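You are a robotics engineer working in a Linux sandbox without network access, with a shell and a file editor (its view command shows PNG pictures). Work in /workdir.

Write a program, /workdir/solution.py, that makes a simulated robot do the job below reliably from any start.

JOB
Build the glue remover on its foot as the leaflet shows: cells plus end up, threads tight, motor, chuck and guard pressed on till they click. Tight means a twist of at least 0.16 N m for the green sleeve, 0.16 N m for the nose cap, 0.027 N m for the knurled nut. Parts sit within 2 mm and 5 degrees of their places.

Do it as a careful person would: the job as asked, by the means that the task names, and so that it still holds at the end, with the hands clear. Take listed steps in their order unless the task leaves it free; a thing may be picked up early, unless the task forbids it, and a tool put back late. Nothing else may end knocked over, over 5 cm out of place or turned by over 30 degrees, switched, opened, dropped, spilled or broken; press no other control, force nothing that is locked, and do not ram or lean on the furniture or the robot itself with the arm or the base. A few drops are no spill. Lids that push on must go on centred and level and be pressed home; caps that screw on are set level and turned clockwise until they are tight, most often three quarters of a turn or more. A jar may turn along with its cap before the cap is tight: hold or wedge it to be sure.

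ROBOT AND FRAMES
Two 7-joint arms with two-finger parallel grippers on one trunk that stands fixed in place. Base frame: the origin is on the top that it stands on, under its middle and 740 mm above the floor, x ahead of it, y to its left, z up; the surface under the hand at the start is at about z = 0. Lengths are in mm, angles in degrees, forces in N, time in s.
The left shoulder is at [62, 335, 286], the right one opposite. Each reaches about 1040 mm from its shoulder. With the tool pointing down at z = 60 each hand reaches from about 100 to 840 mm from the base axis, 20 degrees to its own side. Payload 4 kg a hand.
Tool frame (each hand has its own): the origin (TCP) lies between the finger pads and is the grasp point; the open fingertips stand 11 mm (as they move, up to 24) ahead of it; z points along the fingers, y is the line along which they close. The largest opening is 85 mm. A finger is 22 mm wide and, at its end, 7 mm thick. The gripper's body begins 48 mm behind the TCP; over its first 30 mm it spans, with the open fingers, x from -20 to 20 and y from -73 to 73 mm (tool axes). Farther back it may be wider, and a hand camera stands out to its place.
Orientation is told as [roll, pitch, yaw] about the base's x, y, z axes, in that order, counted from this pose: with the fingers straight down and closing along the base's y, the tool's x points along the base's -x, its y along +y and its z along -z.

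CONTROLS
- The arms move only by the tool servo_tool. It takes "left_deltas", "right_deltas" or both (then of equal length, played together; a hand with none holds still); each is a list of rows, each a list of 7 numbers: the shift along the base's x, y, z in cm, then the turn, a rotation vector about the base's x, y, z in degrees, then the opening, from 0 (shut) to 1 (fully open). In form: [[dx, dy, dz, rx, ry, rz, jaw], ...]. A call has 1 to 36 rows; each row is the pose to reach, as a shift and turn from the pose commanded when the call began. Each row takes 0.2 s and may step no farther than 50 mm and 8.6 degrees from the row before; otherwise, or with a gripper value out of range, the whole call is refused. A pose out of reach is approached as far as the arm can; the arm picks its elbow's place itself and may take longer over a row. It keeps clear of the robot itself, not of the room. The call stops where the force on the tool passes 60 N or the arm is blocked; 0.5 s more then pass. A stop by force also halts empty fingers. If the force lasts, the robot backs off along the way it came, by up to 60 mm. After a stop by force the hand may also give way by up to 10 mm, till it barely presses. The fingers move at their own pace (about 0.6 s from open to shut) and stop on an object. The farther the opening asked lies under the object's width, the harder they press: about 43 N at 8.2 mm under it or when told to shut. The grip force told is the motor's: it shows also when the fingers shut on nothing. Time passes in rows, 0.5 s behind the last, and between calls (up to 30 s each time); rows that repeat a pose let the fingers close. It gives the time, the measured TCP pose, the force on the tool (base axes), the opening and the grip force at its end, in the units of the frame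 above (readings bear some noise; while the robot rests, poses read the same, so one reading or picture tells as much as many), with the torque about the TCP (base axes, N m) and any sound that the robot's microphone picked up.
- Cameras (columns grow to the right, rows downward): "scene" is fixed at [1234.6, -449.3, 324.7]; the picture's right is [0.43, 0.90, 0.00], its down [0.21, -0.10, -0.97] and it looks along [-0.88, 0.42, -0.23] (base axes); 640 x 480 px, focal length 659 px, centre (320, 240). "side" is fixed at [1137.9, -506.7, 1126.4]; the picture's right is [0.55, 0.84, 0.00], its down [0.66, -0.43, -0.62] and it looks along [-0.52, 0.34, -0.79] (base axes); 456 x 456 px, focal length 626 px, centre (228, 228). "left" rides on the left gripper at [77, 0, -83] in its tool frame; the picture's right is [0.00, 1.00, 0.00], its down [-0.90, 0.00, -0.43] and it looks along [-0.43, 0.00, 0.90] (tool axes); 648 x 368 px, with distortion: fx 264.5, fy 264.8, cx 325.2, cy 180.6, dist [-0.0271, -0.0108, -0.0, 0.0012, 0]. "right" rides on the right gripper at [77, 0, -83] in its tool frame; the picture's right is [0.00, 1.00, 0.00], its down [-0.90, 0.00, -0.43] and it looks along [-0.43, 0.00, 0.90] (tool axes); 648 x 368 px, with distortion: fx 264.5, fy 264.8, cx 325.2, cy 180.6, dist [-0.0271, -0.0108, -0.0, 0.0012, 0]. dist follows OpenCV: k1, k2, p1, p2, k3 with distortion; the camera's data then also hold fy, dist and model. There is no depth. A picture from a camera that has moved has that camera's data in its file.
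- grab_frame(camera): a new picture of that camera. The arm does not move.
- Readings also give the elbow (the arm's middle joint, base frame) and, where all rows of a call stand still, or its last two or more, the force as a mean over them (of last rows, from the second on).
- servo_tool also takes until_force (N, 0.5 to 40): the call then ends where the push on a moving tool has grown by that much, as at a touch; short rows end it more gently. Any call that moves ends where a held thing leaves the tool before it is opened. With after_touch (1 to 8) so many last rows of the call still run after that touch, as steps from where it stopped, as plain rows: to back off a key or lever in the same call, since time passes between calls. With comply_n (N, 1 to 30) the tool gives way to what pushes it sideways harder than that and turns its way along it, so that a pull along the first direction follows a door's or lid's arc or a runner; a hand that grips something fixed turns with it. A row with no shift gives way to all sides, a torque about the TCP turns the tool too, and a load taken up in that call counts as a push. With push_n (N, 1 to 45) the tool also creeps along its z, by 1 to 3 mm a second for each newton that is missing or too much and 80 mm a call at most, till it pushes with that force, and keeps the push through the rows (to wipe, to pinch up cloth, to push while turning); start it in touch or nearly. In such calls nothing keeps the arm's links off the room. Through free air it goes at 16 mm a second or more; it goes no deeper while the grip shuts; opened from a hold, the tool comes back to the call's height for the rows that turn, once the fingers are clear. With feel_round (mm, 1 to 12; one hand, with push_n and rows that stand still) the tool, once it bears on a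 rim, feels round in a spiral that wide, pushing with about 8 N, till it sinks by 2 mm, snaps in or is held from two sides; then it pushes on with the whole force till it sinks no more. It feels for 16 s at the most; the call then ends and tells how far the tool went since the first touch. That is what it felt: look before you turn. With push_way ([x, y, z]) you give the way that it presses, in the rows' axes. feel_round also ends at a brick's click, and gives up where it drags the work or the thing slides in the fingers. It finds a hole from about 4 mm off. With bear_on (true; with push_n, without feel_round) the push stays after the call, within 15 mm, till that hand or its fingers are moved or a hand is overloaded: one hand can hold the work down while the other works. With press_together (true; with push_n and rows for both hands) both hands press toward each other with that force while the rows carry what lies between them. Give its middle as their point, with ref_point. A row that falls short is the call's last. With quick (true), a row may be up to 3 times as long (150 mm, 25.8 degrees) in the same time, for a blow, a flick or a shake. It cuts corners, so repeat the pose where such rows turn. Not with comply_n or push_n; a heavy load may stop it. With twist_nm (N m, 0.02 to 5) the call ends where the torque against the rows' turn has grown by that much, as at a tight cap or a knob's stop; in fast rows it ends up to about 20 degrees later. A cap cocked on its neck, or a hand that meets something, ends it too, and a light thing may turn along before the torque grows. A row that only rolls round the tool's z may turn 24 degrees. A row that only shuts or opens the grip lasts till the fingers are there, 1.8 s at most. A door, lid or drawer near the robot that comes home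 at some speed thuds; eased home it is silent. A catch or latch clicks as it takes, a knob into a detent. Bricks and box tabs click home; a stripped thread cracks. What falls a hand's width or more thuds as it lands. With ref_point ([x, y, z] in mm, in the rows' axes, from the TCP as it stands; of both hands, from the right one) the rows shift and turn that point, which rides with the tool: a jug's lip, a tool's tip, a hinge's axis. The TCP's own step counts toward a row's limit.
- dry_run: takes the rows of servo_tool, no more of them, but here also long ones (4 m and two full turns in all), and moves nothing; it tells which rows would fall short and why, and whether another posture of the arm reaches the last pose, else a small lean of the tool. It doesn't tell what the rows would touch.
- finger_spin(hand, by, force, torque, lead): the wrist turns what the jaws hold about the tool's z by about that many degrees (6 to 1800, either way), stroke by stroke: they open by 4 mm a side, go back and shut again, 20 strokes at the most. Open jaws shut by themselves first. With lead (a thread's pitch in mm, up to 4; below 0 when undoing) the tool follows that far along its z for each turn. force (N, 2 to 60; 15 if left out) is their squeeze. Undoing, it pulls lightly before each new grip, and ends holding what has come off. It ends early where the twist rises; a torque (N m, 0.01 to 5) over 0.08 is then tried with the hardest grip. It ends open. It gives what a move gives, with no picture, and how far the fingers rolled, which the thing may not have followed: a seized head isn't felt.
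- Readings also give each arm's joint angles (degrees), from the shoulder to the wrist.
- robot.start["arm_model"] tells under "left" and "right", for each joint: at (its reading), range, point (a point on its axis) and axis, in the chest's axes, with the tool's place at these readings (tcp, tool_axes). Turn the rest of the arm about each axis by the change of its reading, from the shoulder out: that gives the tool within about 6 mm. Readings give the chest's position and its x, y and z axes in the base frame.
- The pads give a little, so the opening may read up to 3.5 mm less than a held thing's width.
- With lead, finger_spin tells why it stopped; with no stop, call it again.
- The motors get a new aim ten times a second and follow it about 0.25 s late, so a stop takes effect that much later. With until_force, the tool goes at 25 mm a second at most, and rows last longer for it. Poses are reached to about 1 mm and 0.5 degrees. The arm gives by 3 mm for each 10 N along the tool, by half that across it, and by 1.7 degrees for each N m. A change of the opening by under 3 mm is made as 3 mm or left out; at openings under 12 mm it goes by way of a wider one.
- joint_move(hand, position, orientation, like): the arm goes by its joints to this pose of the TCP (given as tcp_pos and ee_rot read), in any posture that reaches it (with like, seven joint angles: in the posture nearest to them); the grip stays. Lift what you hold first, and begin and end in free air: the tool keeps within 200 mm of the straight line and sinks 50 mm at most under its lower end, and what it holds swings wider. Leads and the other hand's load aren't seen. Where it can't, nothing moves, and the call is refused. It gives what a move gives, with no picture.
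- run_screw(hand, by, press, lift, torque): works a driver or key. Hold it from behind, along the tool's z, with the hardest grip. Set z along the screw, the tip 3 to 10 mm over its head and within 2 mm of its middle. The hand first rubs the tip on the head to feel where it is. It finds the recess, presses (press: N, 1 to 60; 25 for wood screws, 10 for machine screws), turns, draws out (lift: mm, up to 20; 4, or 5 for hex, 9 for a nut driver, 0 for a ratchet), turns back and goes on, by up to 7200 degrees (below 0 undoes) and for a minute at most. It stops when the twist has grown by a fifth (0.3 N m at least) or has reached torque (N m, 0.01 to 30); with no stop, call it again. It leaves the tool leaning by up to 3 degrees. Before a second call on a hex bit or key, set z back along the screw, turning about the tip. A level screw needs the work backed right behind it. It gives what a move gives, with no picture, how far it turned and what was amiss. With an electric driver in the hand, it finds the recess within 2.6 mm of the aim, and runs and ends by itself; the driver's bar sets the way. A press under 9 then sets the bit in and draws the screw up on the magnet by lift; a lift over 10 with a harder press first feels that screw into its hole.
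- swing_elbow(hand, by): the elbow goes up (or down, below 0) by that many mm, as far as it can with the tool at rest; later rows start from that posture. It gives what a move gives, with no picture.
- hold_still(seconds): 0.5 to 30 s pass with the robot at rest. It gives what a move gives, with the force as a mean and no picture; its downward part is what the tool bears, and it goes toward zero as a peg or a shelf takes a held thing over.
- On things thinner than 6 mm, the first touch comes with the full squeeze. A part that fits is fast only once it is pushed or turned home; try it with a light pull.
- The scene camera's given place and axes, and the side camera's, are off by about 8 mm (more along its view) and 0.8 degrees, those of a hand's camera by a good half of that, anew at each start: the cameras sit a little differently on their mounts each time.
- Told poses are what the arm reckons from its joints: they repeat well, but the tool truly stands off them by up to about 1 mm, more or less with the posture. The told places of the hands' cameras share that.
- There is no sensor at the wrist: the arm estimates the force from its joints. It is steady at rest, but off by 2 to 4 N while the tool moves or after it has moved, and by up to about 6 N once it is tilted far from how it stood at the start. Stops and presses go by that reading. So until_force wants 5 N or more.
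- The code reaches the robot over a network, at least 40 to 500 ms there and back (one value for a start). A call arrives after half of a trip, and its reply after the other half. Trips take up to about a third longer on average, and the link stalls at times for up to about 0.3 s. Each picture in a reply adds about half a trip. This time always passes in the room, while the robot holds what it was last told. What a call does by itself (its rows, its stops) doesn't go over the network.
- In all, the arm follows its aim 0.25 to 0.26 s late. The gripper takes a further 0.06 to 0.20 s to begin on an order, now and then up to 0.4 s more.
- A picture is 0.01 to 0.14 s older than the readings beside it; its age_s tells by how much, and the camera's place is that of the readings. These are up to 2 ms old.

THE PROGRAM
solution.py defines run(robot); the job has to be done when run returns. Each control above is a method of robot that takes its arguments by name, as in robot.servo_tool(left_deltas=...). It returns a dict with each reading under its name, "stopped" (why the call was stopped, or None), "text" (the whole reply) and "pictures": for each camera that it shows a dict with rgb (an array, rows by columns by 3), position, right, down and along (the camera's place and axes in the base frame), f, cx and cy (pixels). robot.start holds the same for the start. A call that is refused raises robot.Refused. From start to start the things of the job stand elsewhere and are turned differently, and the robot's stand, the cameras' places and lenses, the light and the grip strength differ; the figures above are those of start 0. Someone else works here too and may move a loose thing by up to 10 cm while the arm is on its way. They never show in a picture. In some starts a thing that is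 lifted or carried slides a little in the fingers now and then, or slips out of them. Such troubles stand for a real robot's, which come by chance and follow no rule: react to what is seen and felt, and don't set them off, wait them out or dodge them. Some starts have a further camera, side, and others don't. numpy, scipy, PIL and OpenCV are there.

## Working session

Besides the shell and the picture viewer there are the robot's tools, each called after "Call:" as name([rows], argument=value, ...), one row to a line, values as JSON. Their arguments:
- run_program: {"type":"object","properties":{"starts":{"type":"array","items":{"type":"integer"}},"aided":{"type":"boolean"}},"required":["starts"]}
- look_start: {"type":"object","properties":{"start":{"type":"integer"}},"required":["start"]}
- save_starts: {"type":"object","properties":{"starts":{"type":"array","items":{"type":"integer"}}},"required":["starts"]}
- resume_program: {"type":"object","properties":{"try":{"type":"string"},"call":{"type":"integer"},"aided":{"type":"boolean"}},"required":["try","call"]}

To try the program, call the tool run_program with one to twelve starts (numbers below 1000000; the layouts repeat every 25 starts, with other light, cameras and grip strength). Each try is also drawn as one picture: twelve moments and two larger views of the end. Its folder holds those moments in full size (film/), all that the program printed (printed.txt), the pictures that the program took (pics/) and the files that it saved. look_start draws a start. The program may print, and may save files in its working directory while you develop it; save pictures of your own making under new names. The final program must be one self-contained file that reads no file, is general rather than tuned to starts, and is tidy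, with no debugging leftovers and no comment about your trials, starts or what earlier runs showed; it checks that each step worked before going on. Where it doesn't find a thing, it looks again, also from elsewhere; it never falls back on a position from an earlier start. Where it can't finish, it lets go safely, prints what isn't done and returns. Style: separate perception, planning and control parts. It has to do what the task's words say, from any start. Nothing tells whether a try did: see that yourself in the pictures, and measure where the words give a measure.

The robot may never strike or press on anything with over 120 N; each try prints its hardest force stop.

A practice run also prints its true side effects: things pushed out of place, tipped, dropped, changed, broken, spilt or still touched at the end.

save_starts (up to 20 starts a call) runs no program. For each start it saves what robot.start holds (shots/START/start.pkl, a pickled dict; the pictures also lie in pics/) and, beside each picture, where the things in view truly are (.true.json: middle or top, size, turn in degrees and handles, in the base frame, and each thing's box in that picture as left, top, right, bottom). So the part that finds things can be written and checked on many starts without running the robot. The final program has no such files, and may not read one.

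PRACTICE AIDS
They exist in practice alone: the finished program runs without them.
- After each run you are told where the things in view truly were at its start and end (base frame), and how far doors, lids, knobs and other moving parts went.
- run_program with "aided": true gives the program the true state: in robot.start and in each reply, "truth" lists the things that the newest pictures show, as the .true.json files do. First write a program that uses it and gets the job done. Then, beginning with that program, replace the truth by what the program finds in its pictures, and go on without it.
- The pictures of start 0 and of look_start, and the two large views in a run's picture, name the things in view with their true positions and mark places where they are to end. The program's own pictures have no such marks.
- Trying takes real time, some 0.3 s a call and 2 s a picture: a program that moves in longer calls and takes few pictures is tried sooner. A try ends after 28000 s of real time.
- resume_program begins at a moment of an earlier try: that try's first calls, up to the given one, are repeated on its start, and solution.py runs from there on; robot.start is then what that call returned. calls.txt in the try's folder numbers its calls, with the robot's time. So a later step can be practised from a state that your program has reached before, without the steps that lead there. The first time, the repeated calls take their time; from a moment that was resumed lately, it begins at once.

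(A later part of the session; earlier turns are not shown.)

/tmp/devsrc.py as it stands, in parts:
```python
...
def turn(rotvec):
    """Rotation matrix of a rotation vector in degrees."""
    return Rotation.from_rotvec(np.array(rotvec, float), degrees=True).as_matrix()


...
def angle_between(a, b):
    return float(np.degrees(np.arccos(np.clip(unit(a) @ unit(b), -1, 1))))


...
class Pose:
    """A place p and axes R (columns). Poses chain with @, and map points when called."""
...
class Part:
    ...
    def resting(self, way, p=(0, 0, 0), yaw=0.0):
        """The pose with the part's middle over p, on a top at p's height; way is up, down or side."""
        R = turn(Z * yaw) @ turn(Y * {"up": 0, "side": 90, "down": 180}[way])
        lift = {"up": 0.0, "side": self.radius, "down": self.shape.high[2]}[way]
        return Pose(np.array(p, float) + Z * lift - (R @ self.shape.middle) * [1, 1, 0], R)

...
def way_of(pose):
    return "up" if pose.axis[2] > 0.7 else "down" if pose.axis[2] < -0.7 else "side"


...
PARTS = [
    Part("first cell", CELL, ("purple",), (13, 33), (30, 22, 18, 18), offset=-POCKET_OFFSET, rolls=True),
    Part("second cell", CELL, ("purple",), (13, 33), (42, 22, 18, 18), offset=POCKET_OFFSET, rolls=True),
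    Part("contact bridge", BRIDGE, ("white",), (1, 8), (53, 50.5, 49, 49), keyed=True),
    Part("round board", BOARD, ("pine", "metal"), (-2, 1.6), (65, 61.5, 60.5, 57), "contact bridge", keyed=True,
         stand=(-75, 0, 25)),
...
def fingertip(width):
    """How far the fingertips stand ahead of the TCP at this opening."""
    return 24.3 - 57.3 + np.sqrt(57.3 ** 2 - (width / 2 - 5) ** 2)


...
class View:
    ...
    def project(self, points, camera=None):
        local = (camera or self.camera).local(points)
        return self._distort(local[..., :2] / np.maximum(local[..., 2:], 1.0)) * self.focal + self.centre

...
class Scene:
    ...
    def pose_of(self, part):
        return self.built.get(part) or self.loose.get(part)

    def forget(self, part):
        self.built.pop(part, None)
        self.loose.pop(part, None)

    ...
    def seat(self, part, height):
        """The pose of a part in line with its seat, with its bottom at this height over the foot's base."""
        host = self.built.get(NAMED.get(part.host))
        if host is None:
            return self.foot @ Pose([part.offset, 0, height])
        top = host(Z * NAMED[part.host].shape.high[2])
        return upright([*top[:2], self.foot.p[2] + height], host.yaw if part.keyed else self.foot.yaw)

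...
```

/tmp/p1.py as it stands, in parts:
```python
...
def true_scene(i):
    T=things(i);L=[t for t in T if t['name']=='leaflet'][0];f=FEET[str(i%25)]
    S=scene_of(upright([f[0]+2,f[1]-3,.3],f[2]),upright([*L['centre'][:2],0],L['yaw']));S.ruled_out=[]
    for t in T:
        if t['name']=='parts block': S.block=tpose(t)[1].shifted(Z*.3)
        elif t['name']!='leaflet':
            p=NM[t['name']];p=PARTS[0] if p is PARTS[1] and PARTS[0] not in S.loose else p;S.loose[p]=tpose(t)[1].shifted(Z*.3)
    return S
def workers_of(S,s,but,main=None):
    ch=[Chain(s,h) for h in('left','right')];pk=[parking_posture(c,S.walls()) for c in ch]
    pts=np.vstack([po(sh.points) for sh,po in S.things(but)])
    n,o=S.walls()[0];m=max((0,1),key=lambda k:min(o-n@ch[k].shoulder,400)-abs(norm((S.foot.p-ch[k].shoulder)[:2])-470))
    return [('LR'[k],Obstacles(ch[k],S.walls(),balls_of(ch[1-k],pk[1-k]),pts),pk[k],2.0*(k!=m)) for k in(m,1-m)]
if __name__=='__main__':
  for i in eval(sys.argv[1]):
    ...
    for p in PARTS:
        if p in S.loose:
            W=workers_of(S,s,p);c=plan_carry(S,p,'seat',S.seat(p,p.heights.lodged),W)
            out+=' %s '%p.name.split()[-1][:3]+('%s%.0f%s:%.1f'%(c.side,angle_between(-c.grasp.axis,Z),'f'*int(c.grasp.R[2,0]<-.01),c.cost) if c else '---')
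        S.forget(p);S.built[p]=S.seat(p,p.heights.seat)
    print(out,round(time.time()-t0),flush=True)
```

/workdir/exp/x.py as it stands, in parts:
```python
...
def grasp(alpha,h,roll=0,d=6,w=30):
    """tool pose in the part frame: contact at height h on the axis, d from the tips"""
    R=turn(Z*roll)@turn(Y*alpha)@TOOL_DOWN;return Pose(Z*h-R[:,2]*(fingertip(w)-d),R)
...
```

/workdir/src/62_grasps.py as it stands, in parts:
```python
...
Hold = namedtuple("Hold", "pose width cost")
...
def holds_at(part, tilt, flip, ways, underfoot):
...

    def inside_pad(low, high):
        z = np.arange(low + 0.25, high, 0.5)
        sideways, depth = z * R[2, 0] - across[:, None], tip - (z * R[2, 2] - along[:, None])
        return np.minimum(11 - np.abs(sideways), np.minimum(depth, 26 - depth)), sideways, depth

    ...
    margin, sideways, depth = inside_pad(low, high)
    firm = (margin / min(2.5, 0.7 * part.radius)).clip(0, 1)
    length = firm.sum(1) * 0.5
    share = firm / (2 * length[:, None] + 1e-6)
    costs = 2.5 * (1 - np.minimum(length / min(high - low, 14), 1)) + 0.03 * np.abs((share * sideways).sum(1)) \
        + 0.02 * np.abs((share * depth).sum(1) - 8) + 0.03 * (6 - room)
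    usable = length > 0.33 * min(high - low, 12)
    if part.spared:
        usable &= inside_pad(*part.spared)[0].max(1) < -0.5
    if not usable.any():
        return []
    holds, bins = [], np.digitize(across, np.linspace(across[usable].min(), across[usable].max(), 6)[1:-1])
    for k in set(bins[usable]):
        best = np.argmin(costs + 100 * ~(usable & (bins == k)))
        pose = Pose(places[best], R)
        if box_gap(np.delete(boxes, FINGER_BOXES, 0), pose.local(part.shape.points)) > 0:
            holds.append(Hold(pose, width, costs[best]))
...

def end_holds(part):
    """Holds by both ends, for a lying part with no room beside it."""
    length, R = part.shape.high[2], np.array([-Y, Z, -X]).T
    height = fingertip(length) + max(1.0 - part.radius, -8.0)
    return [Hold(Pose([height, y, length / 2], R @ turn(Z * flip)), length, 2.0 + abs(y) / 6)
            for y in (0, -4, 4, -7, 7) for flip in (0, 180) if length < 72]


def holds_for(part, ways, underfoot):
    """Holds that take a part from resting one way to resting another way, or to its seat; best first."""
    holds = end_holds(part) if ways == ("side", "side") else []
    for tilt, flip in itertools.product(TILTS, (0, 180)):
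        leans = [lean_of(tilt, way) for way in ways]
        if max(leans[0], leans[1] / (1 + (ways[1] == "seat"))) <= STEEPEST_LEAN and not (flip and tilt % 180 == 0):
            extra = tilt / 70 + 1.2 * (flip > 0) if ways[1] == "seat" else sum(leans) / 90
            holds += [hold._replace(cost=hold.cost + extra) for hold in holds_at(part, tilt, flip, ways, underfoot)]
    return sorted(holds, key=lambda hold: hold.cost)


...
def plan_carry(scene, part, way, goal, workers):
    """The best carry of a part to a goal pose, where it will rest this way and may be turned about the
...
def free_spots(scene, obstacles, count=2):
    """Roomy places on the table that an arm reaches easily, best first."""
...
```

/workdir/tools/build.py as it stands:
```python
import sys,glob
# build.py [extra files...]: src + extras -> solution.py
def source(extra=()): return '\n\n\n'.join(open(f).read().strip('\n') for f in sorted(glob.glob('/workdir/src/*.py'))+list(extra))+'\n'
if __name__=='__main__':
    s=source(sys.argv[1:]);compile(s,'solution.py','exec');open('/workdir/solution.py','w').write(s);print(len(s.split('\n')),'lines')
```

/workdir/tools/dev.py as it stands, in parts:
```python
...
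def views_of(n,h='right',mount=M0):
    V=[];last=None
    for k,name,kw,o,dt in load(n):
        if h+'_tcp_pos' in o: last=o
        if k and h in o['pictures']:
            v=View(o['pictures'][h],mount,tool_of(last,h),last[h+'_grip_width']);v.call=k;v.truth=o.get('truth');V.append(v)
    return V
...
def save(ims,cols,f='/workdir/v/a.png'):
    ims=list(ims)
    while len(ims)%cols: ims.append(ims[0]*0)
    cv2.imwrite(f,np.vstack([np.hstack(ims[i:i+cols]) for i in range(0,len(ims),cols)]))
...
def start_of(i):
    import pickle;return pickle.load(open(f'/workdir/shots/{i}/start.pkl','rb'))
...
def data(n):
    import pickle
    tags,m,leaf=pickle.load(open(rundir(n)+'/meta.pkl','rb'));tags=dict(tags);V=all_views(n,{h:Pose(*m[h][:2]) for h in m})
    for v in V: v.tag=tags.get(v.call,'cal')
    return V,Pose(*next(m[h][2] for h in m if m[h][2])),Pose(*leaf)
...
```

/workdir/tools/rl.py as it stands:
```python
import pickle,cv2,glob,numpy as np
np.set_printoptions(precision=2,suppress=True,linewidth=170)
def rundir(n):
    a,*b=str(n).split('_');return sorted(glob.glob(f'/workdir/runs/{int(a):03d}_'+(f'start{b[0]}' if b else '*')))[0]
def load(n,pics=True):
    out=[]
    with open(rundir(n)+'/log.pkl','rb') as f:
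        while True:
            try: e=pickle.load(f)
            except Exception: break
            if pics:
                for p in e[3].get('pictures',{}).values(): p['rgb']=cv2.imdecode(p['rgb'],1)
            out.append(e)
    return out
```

```bash
cd /workdir; python3 - <<'E'
s=open('src/62_grasps.py').read()
s=s.replace('''    def inside_pad(low, high):''','''    def inside_pad(low, high, length):''').replace("np.minimum(depth, 26 - depth))","np.minimum(depth, length - depth))")
s=s.replace("inside_pad(low, high)\n","inside_pad(low, high, 26)\n").replace("inside_pad(*part.spared)","inside_pad(*part.spared, 90)")
a=s.index('def end_holds');b=s.index('def holds_for')
s=s[:a]+'''def end_holds(part):
    """Holds by both ends, for a lying part that has no room beside it or lies crosswise far away."""
    length, holds = part.shape.high[2], []
    for lean, flip, offset in itertools.product((0, -20, 20, -40, 40), (0, 180), (0, -4, 4, -7, 7)):
        R = turn(Z * lean) @ np.array([-Y, Z, -X]).T @ turn(Z * flip)
        lowest = (offset * R[0, 0] - 11 * abs(R[0, 0]) + part.radius - 1.0) / -R[0, 2]
        if lowest > 2.5 and length < 72:
            pose = Pose(Z * length / 2 + R @ [offset, 0, min(lowest, 9.0) - fingertip(length)], R)
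            holds.append(Hold(pose, length, 2.0 + abs(offset) / 8 + abs(lean) / 45 + max(0, 5 - lowest) / 3))
    return holds


'''+s[b:]
s+='''

def plan_set_down(scene, part, workers):
    """The best carry of a part to a free spot, or None."""
    ways = {"up": ["up"], "side": ["side", "up"], "down": ["side"] * part.rolls}[way_of(scene.pose_of(part))]
    for way in ways:
        carries = [plan_carry(scene, part, way, part.resting(way, spot), [worker])
                   for worker in workers for spot in free_spots(scene, worker[1])]
        if any(carries):
            return min(filter(None, carries), key=lambda carry: carry.cost)
    return None


def plan_toward_seat(scene, part, workers, patient):
    """The next carry of a part: to its seat, or first to a handier spot if that is needed or, when
    patient, clearly easier. Gives the carry and whether it ends at the seat."""
    direct = plan_carry(scene, part, "seat", scene.seat(part, part.heights.lodged), workers)
    if direct and (direct.cost < 5.5 or not patient):
        return direct, True
    detour = plan_set_down(scene, part, workers)
    if direct and (detour is None or direct.cost < detour.cost + 1.5):
        return direct, True
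    return detour, False
'''
open('src/62_grasps.py','w').write(s)
s=open('/tmp/p1.py').read()
a=s.index("        if p in S.loose:\n");b=s.index("        S.forget(p);")
s=s[:a]+'''        if p in S.loose:
            out+=' %s '%p.name.split()[-1][:3]
            for k in range(3):
                W=workers_of(S,s,p);c,fin=plan_toward_seat(S,p,W,k==0)
                out+=('%s%.0f%s%s:%.1f'%(c.side,angle_between(-c.grasp.axis,Z),'f'*int(c.grasp.R[2,0]<-.01),'e'*int(abs(c.width-2*p.radius)>.1),c.cost) if c else '---')
                if fin or not c: break
                S.loose[p]=c.goal;out+='>'
'''+s[b:]
open('/tmp/p1.py','w').write(s)
E
export OMP_NUM_THREADS=1 OPENBLAS_NUM_THREADS=1; (timeout 560 python3 /tmp/p1.py 'range(0,25,2)' > /tmp/o0 2>&1 &  timeout 560 python3 /tmp/p1.py 'range(1,25,2)' > /tmp/o1 2>&1; wait); sort -n /tmp/o0 /tmp/o1
```

```text
 0 cel R0:1.1 cel R0:0.6 bri R0:1.3 boa R0:1.9 cup R18:2.7 mot R78:4.7 sle R90:4.4 cap R0:1.4 chu R90:1.9>R90:3.7 rod R0:1.2 nut R0:2.1 gua R90f:4.1 22
 1 cel R0:0.8 cel R0:0.8 bri R0:1.4 boa R0:2.0 cup R0:1.9 mot R45:2.7 sle R90:3.6 cap R0:2.3 chu R90:4.2 rod R18:1.2 nut R0:2.2 gua R78:3.1 7
 2 cel R0:0.8 cel R0:0.8 bri R0:1.5 boa R0:2.1 cup R0:1.8 mot R90:4.0 sle R66:3.1 cap R0:1.4 chu R90f:4.5 rod R18:1.3 nut R18:3.3 gua R78:3.5 9
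 3 cel L18:1.4 cel L18:2.0 bri L35:3.3 boa L0:2.0 cup L18:3.1 mot L56:2.7 sle L56:2.6 cap L0:1.8 chu L90:4.0 rod L0:0.7 nut L0:3.4 gua L56:2.4 14
 4 cel R0:0.5 cel R0:0.9 bri R0:1.6 boa R0:1.8 cup R0:1.7 mot R45:2.5 sle R56:3.0 cap R0:1.4 chu R78:5.1 rod R0:0.5 nut R18:3.3 gua R56:2.9 8
 5 cel R0:0.5 cel R0:1.0 bri R0:1.4 boa R0:2.2 cup R18:2.8 mot R90:1.5>R56:2.7 sle R56:2.8 cap R0:1.8 chu R90:4.4 rod R18:1.8 nut R18:3.2 gua R105:4.6 23
 6 cel R0:1.7 cel R0:0.9 bri R0:1.5 boa R0:2.0 cup R0:1.6 mot R45:2.4 sle R105:1.6>R56:2.5 cap R0:2.0 chu --- rod R18:1.1 nut R0:2.1 gua R56:2.6 13
 7 cel R0:0.4 cel R0:1.0 bri R0:1.2 boa R0:1.8 cup R18:2.8 mot R45:2.7 sle R56:3.3 cap R18:2.6 chu L90e:7.3>R90:3.9 rod R18:1.4 nut R0:2.2 gua R90e:5.5>R56:2.4 19
 8 cel R0:0.4 cel R0:1.0 bri R0:2.7 boa R0:1.8 cup R0:1.7 mot R66:2.9 sle L56:4.6 cap R0:1.5 chu R90e:4.0>R90:4.2 rod R0:0.8 nut R0:2.1 gua R78:3.1 20
 9 cel L0:1.3 cel L18:2.0 bri L18:2.5 boa L0:2.0 cup L18:2.8 mot R105:3.8>L56:2.7 sle L78:3.5 cap L0:1.6 chu --- rod L0:0.7 nut L0:2.4 gua L56:2.5 22
10 cel R0:0.5 cel R0:1.1 bri R0:1.3 boa R0:1.9 cup R0:1.7 mot R66:3.1 sle R66:3.3 cap R0:2.2 chu R90e:5.5>R90:4.4 rod R18:1.1 nut R0:2.1 gua R56:2.7 20
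11 cel R18:1.5 cel R0:0.6 bri R0:1.2 boa R0:1.7 cup R0:1.4 mot R90e:2.5>R56:2.5 sle R56:2.6 cap R0:1.4 chu L105:4.4>R90:4.8 rod R0:0.8 nut R35:3.5 gua R90:4.3 27
12 cel R0:0.5 cel R0:0.9 bri R0:1.4 boa R0:1.9 cup R0:1.5 mot R90:0.8>R45:2.6 sle R56:2.7 cap R0:1.4 chu R90e:3.4>R90:4.5 rod R0:1.0 nut R35:3.3 gua R66:2.8 12
13 cel R0:0.4 cel R0:0.9 bri R0:1.6 boa R0:2.0 cup R45:3.5 mot R78:3.5 sle R56:2.6 cap R0:1.6 chu R90f:1.8>R90:3.7 rod R18:1.3 nut R45:5.1 gua L90:3.1>R78:3.4 31
14 cel R0:1.6 cel R0:0.8 bri R0:1.4 boa R0:1.9 cup R0:1.8 mot R45:2.6 sle R78:3.8 cap R0:1.4 chu R90f:4.5 rod R18:1.1 nut R0:3.3 gua R66:2.6 6
15 cel L0:0.7 cel L35:3.0 bri L18:2.9 boa L0:2.0 cup L0:1.7 mot L90:3.6>L66:2.8 sle L45:4.1 cap L0:1.6 chu L90:4.1 rod L0:0.6 nut --- gua L56:2.6 20
16 cel R0:0.6 cel R0:0.8 bri R18:2.8 boa R0:1.9 cup R0:1.9 mot R78:3.1 sle R56:2.9 cap R18:2.6 chu R90e:6.0>R90:4.2 rod R18:1.0 nut R0:2.4 gua R90:4.0 21
17 cel R0:0.4 cel R0:0.9 bri R0:1.2 boa R0:3.0 cup R0:1.9 mot R66:2.8 sle R56:3.3 cap R0:1.7 chu R90:4.0 rod R18:1.9 nut R45:5.3 gua R56:2.3 11
18 cel R0:2.2 cel R0:1.0 bri R18:3.0 boa R0:1.8 cup R45:3.6 mot R66:3.0 sle R56:3.0 cap R0:1.5 chu L90:2.8>R90:4.2 rod R0:0.8 nut R0:2.1 gua R56:2.5 19
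19 cel R0:0.5 cel R0:0.8 bri R0:1.4 boa R0:1.9 cup R0:1.5 mot R66:2.8 sle R56:2.7 cap R0:2.4 chu --- rod R0:0.5 nut R0:2.5 gua R90f:4.1 11
20 cel R0:0.6 cel R0:0.9 bri R0:1.3 boa R0:1.9 cup R0:1.5 mot R45:2.7 sle R78:3.3 cap R0:1.4 chu R122f:4.8>R90:4.2 rod R18:1.0 nut R0:2.2 gua R56:3.2 14
21 cel R0:1.1 cel R0:0.6 bri R0:1.2 boa R0:1.7 cup R18:2.8 mot R45:4.6 sle R56:2.8 cap R0:1.6 chu R90:4.6 rod R0:0.7 nut R0:2.1 gua R56:2.5 8
22 cel L0:1.0 cel R35:5.2 bri L0:1.9 boa L0:2.0 cup L35:3.4 mot L56:2.5 sle L90:4.0 cap L0:1.9 chu L66:3.4>L90:3.7 rod L0:0.6 nut L0:2.3 gua L90:3.7 17
23 cel R0:0.6 cel R0:0.8 bri R0:1.2 boa R0:1.9 cup R0:1.5 mot R45:2.6 sle R56:2.8 cap R0:1.8 chu R78:4.6 rod R18:1.1 nut R0:3.8 gua R56:2.8 8
24 cel R0:0.7 cel R18:1.9 bri R0:1.4 boa R0:1.8 cup L0:3.6 mot R66:3.2 sle R56:3.9 cap R0:1.8 chu R105:2.4>R90:3.8 rod R0:1.4 nut R45:5.5 gua R56:2.4 18
```

```bash
cd /workdir
cp /tmp/p1.py tools/p1.py; cat > /tmp/p3.py <<'E'
exec(open('tools/p1.py').read().split("if __name__")[0])
import pickle
ims=[]
for i,k in((6,8),(9,8),(19,8),(15,10),(13,10),(24,10),(7,8),(10,8)):
    S=true_scene(i);s=start_of(i);p=PARTS[k]
    if i in(6,9,15,13,7): S.foot=data('30_%d'%i)[1]
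    for q in PARTS[:k]: S.forget(q);S.built[q]=S.seat(q,q.heights.seat)
    W=workers_of(S,s,p);c=S.loose[p](p.shape.middle);im=np.full((300,300,3),255,np.uint8)
    for pts,col in((W[0][1].points,(0,0,0)),(S.loose[p](p.shape.points),(0,0,255))):
        for x in pts: cv2.circle(im,(int(150-(x[1]-c[1])*2),int(150-(x[0]-c[0])*2)),1,col if x[2]<30 else (200,100,0),-1)
    cv2.putText(im,'%d %s'%(i,c.round()),(3,14),0,.5,(0,120,0));im[0]=0;im[:,0]=0;ims.append(im)
    r,f=plan_toward_seat(S,p,W,True);print(i,r and (round(r.cost,1),r.side,round(angle_between(-r.grasp.axis,Z)),r.opening,f))
save(ims,4)
E
python3 /tmp/p3.py
```

```text
6 None
9 (np.float64(5.9), 'L', 35, (np.float64(25.5), np.float64(25.5)), False)
19 None
15 None
13 (np.float64(4.3), 'R', 35, (np.float64(28.1), np.float64(28.1)), True)
24 (np.float64(5.5), 'R', 45, (np.float64(28.1), np.float64(28.1)), True)
7 (np.float64(7.3), 'L', 90, (np.float64(32.0), np.float64(38.0)), False)
10 (np.float64(5.5), 'R', 90, (np.float64(32.0), np.float64(38.0)), False)
```

View /workdir/v/a.png

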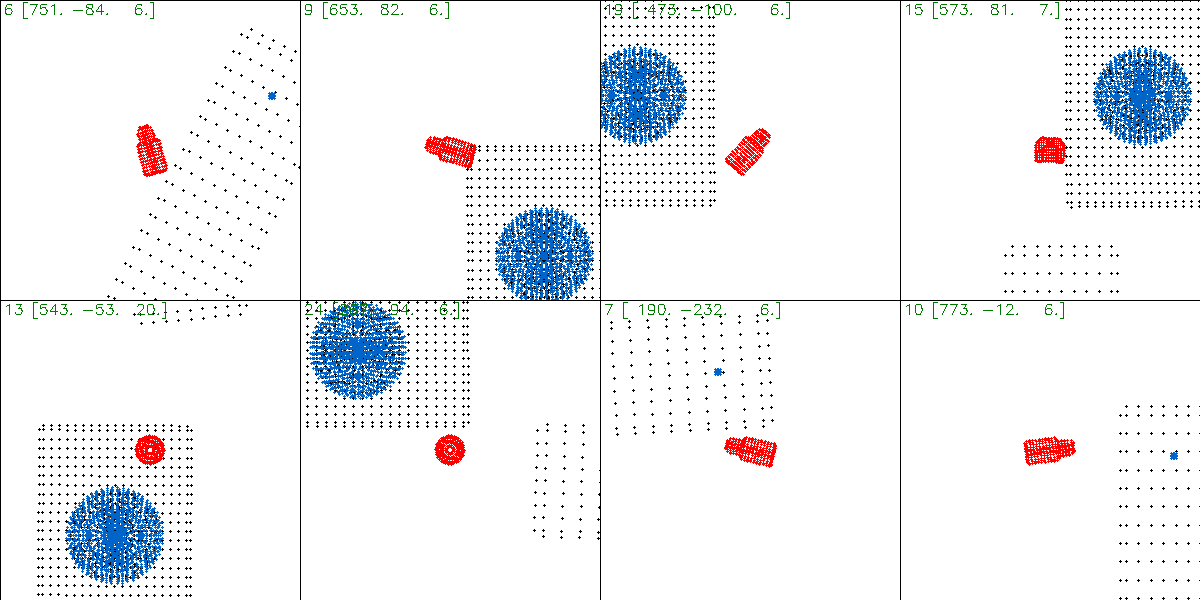

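```bash
cd /workdir; cat > /tmp/f1.py <<'E'
exec(open('tools/dev.py').read())
V=views_of(23)+views_of(25);ims=[]
for w in(12,22,30):
    v=min(V,key=lambda v:abs(v.width-w));tip=fingertip(v.width)
    c=v.project(v.tool([0,0,tip-22]));s=3.2;A=np.array([[s,0,330-s*c[0]],[0,s,220-s*c[1]]])
    im=cv2.warpAffine(v.rgb,A,(660,440),flags=cv2.INTER_CUBIC);im=(255*(im.clip(0,255)/255)**.55).astype(np.uint8)[...,::-1].copy()
    for d in range(0,50,10):
        for y in(0,7,14,21):
            u=v.project(v.tool([11,v.width/2+y,tip-d]))@A[:,:2].T+A[:,2];cv2.circle(im,tuple(u.astype(int)),2,(0,0,255),-1)
    cv2.putText(im,'%.1f'%v.width,(3,14),0,.5,(0,255,255));ims.append(im)
save(ims[:2],2)
E
python3 /tmp/f1.py
```

```text
(no output)
```

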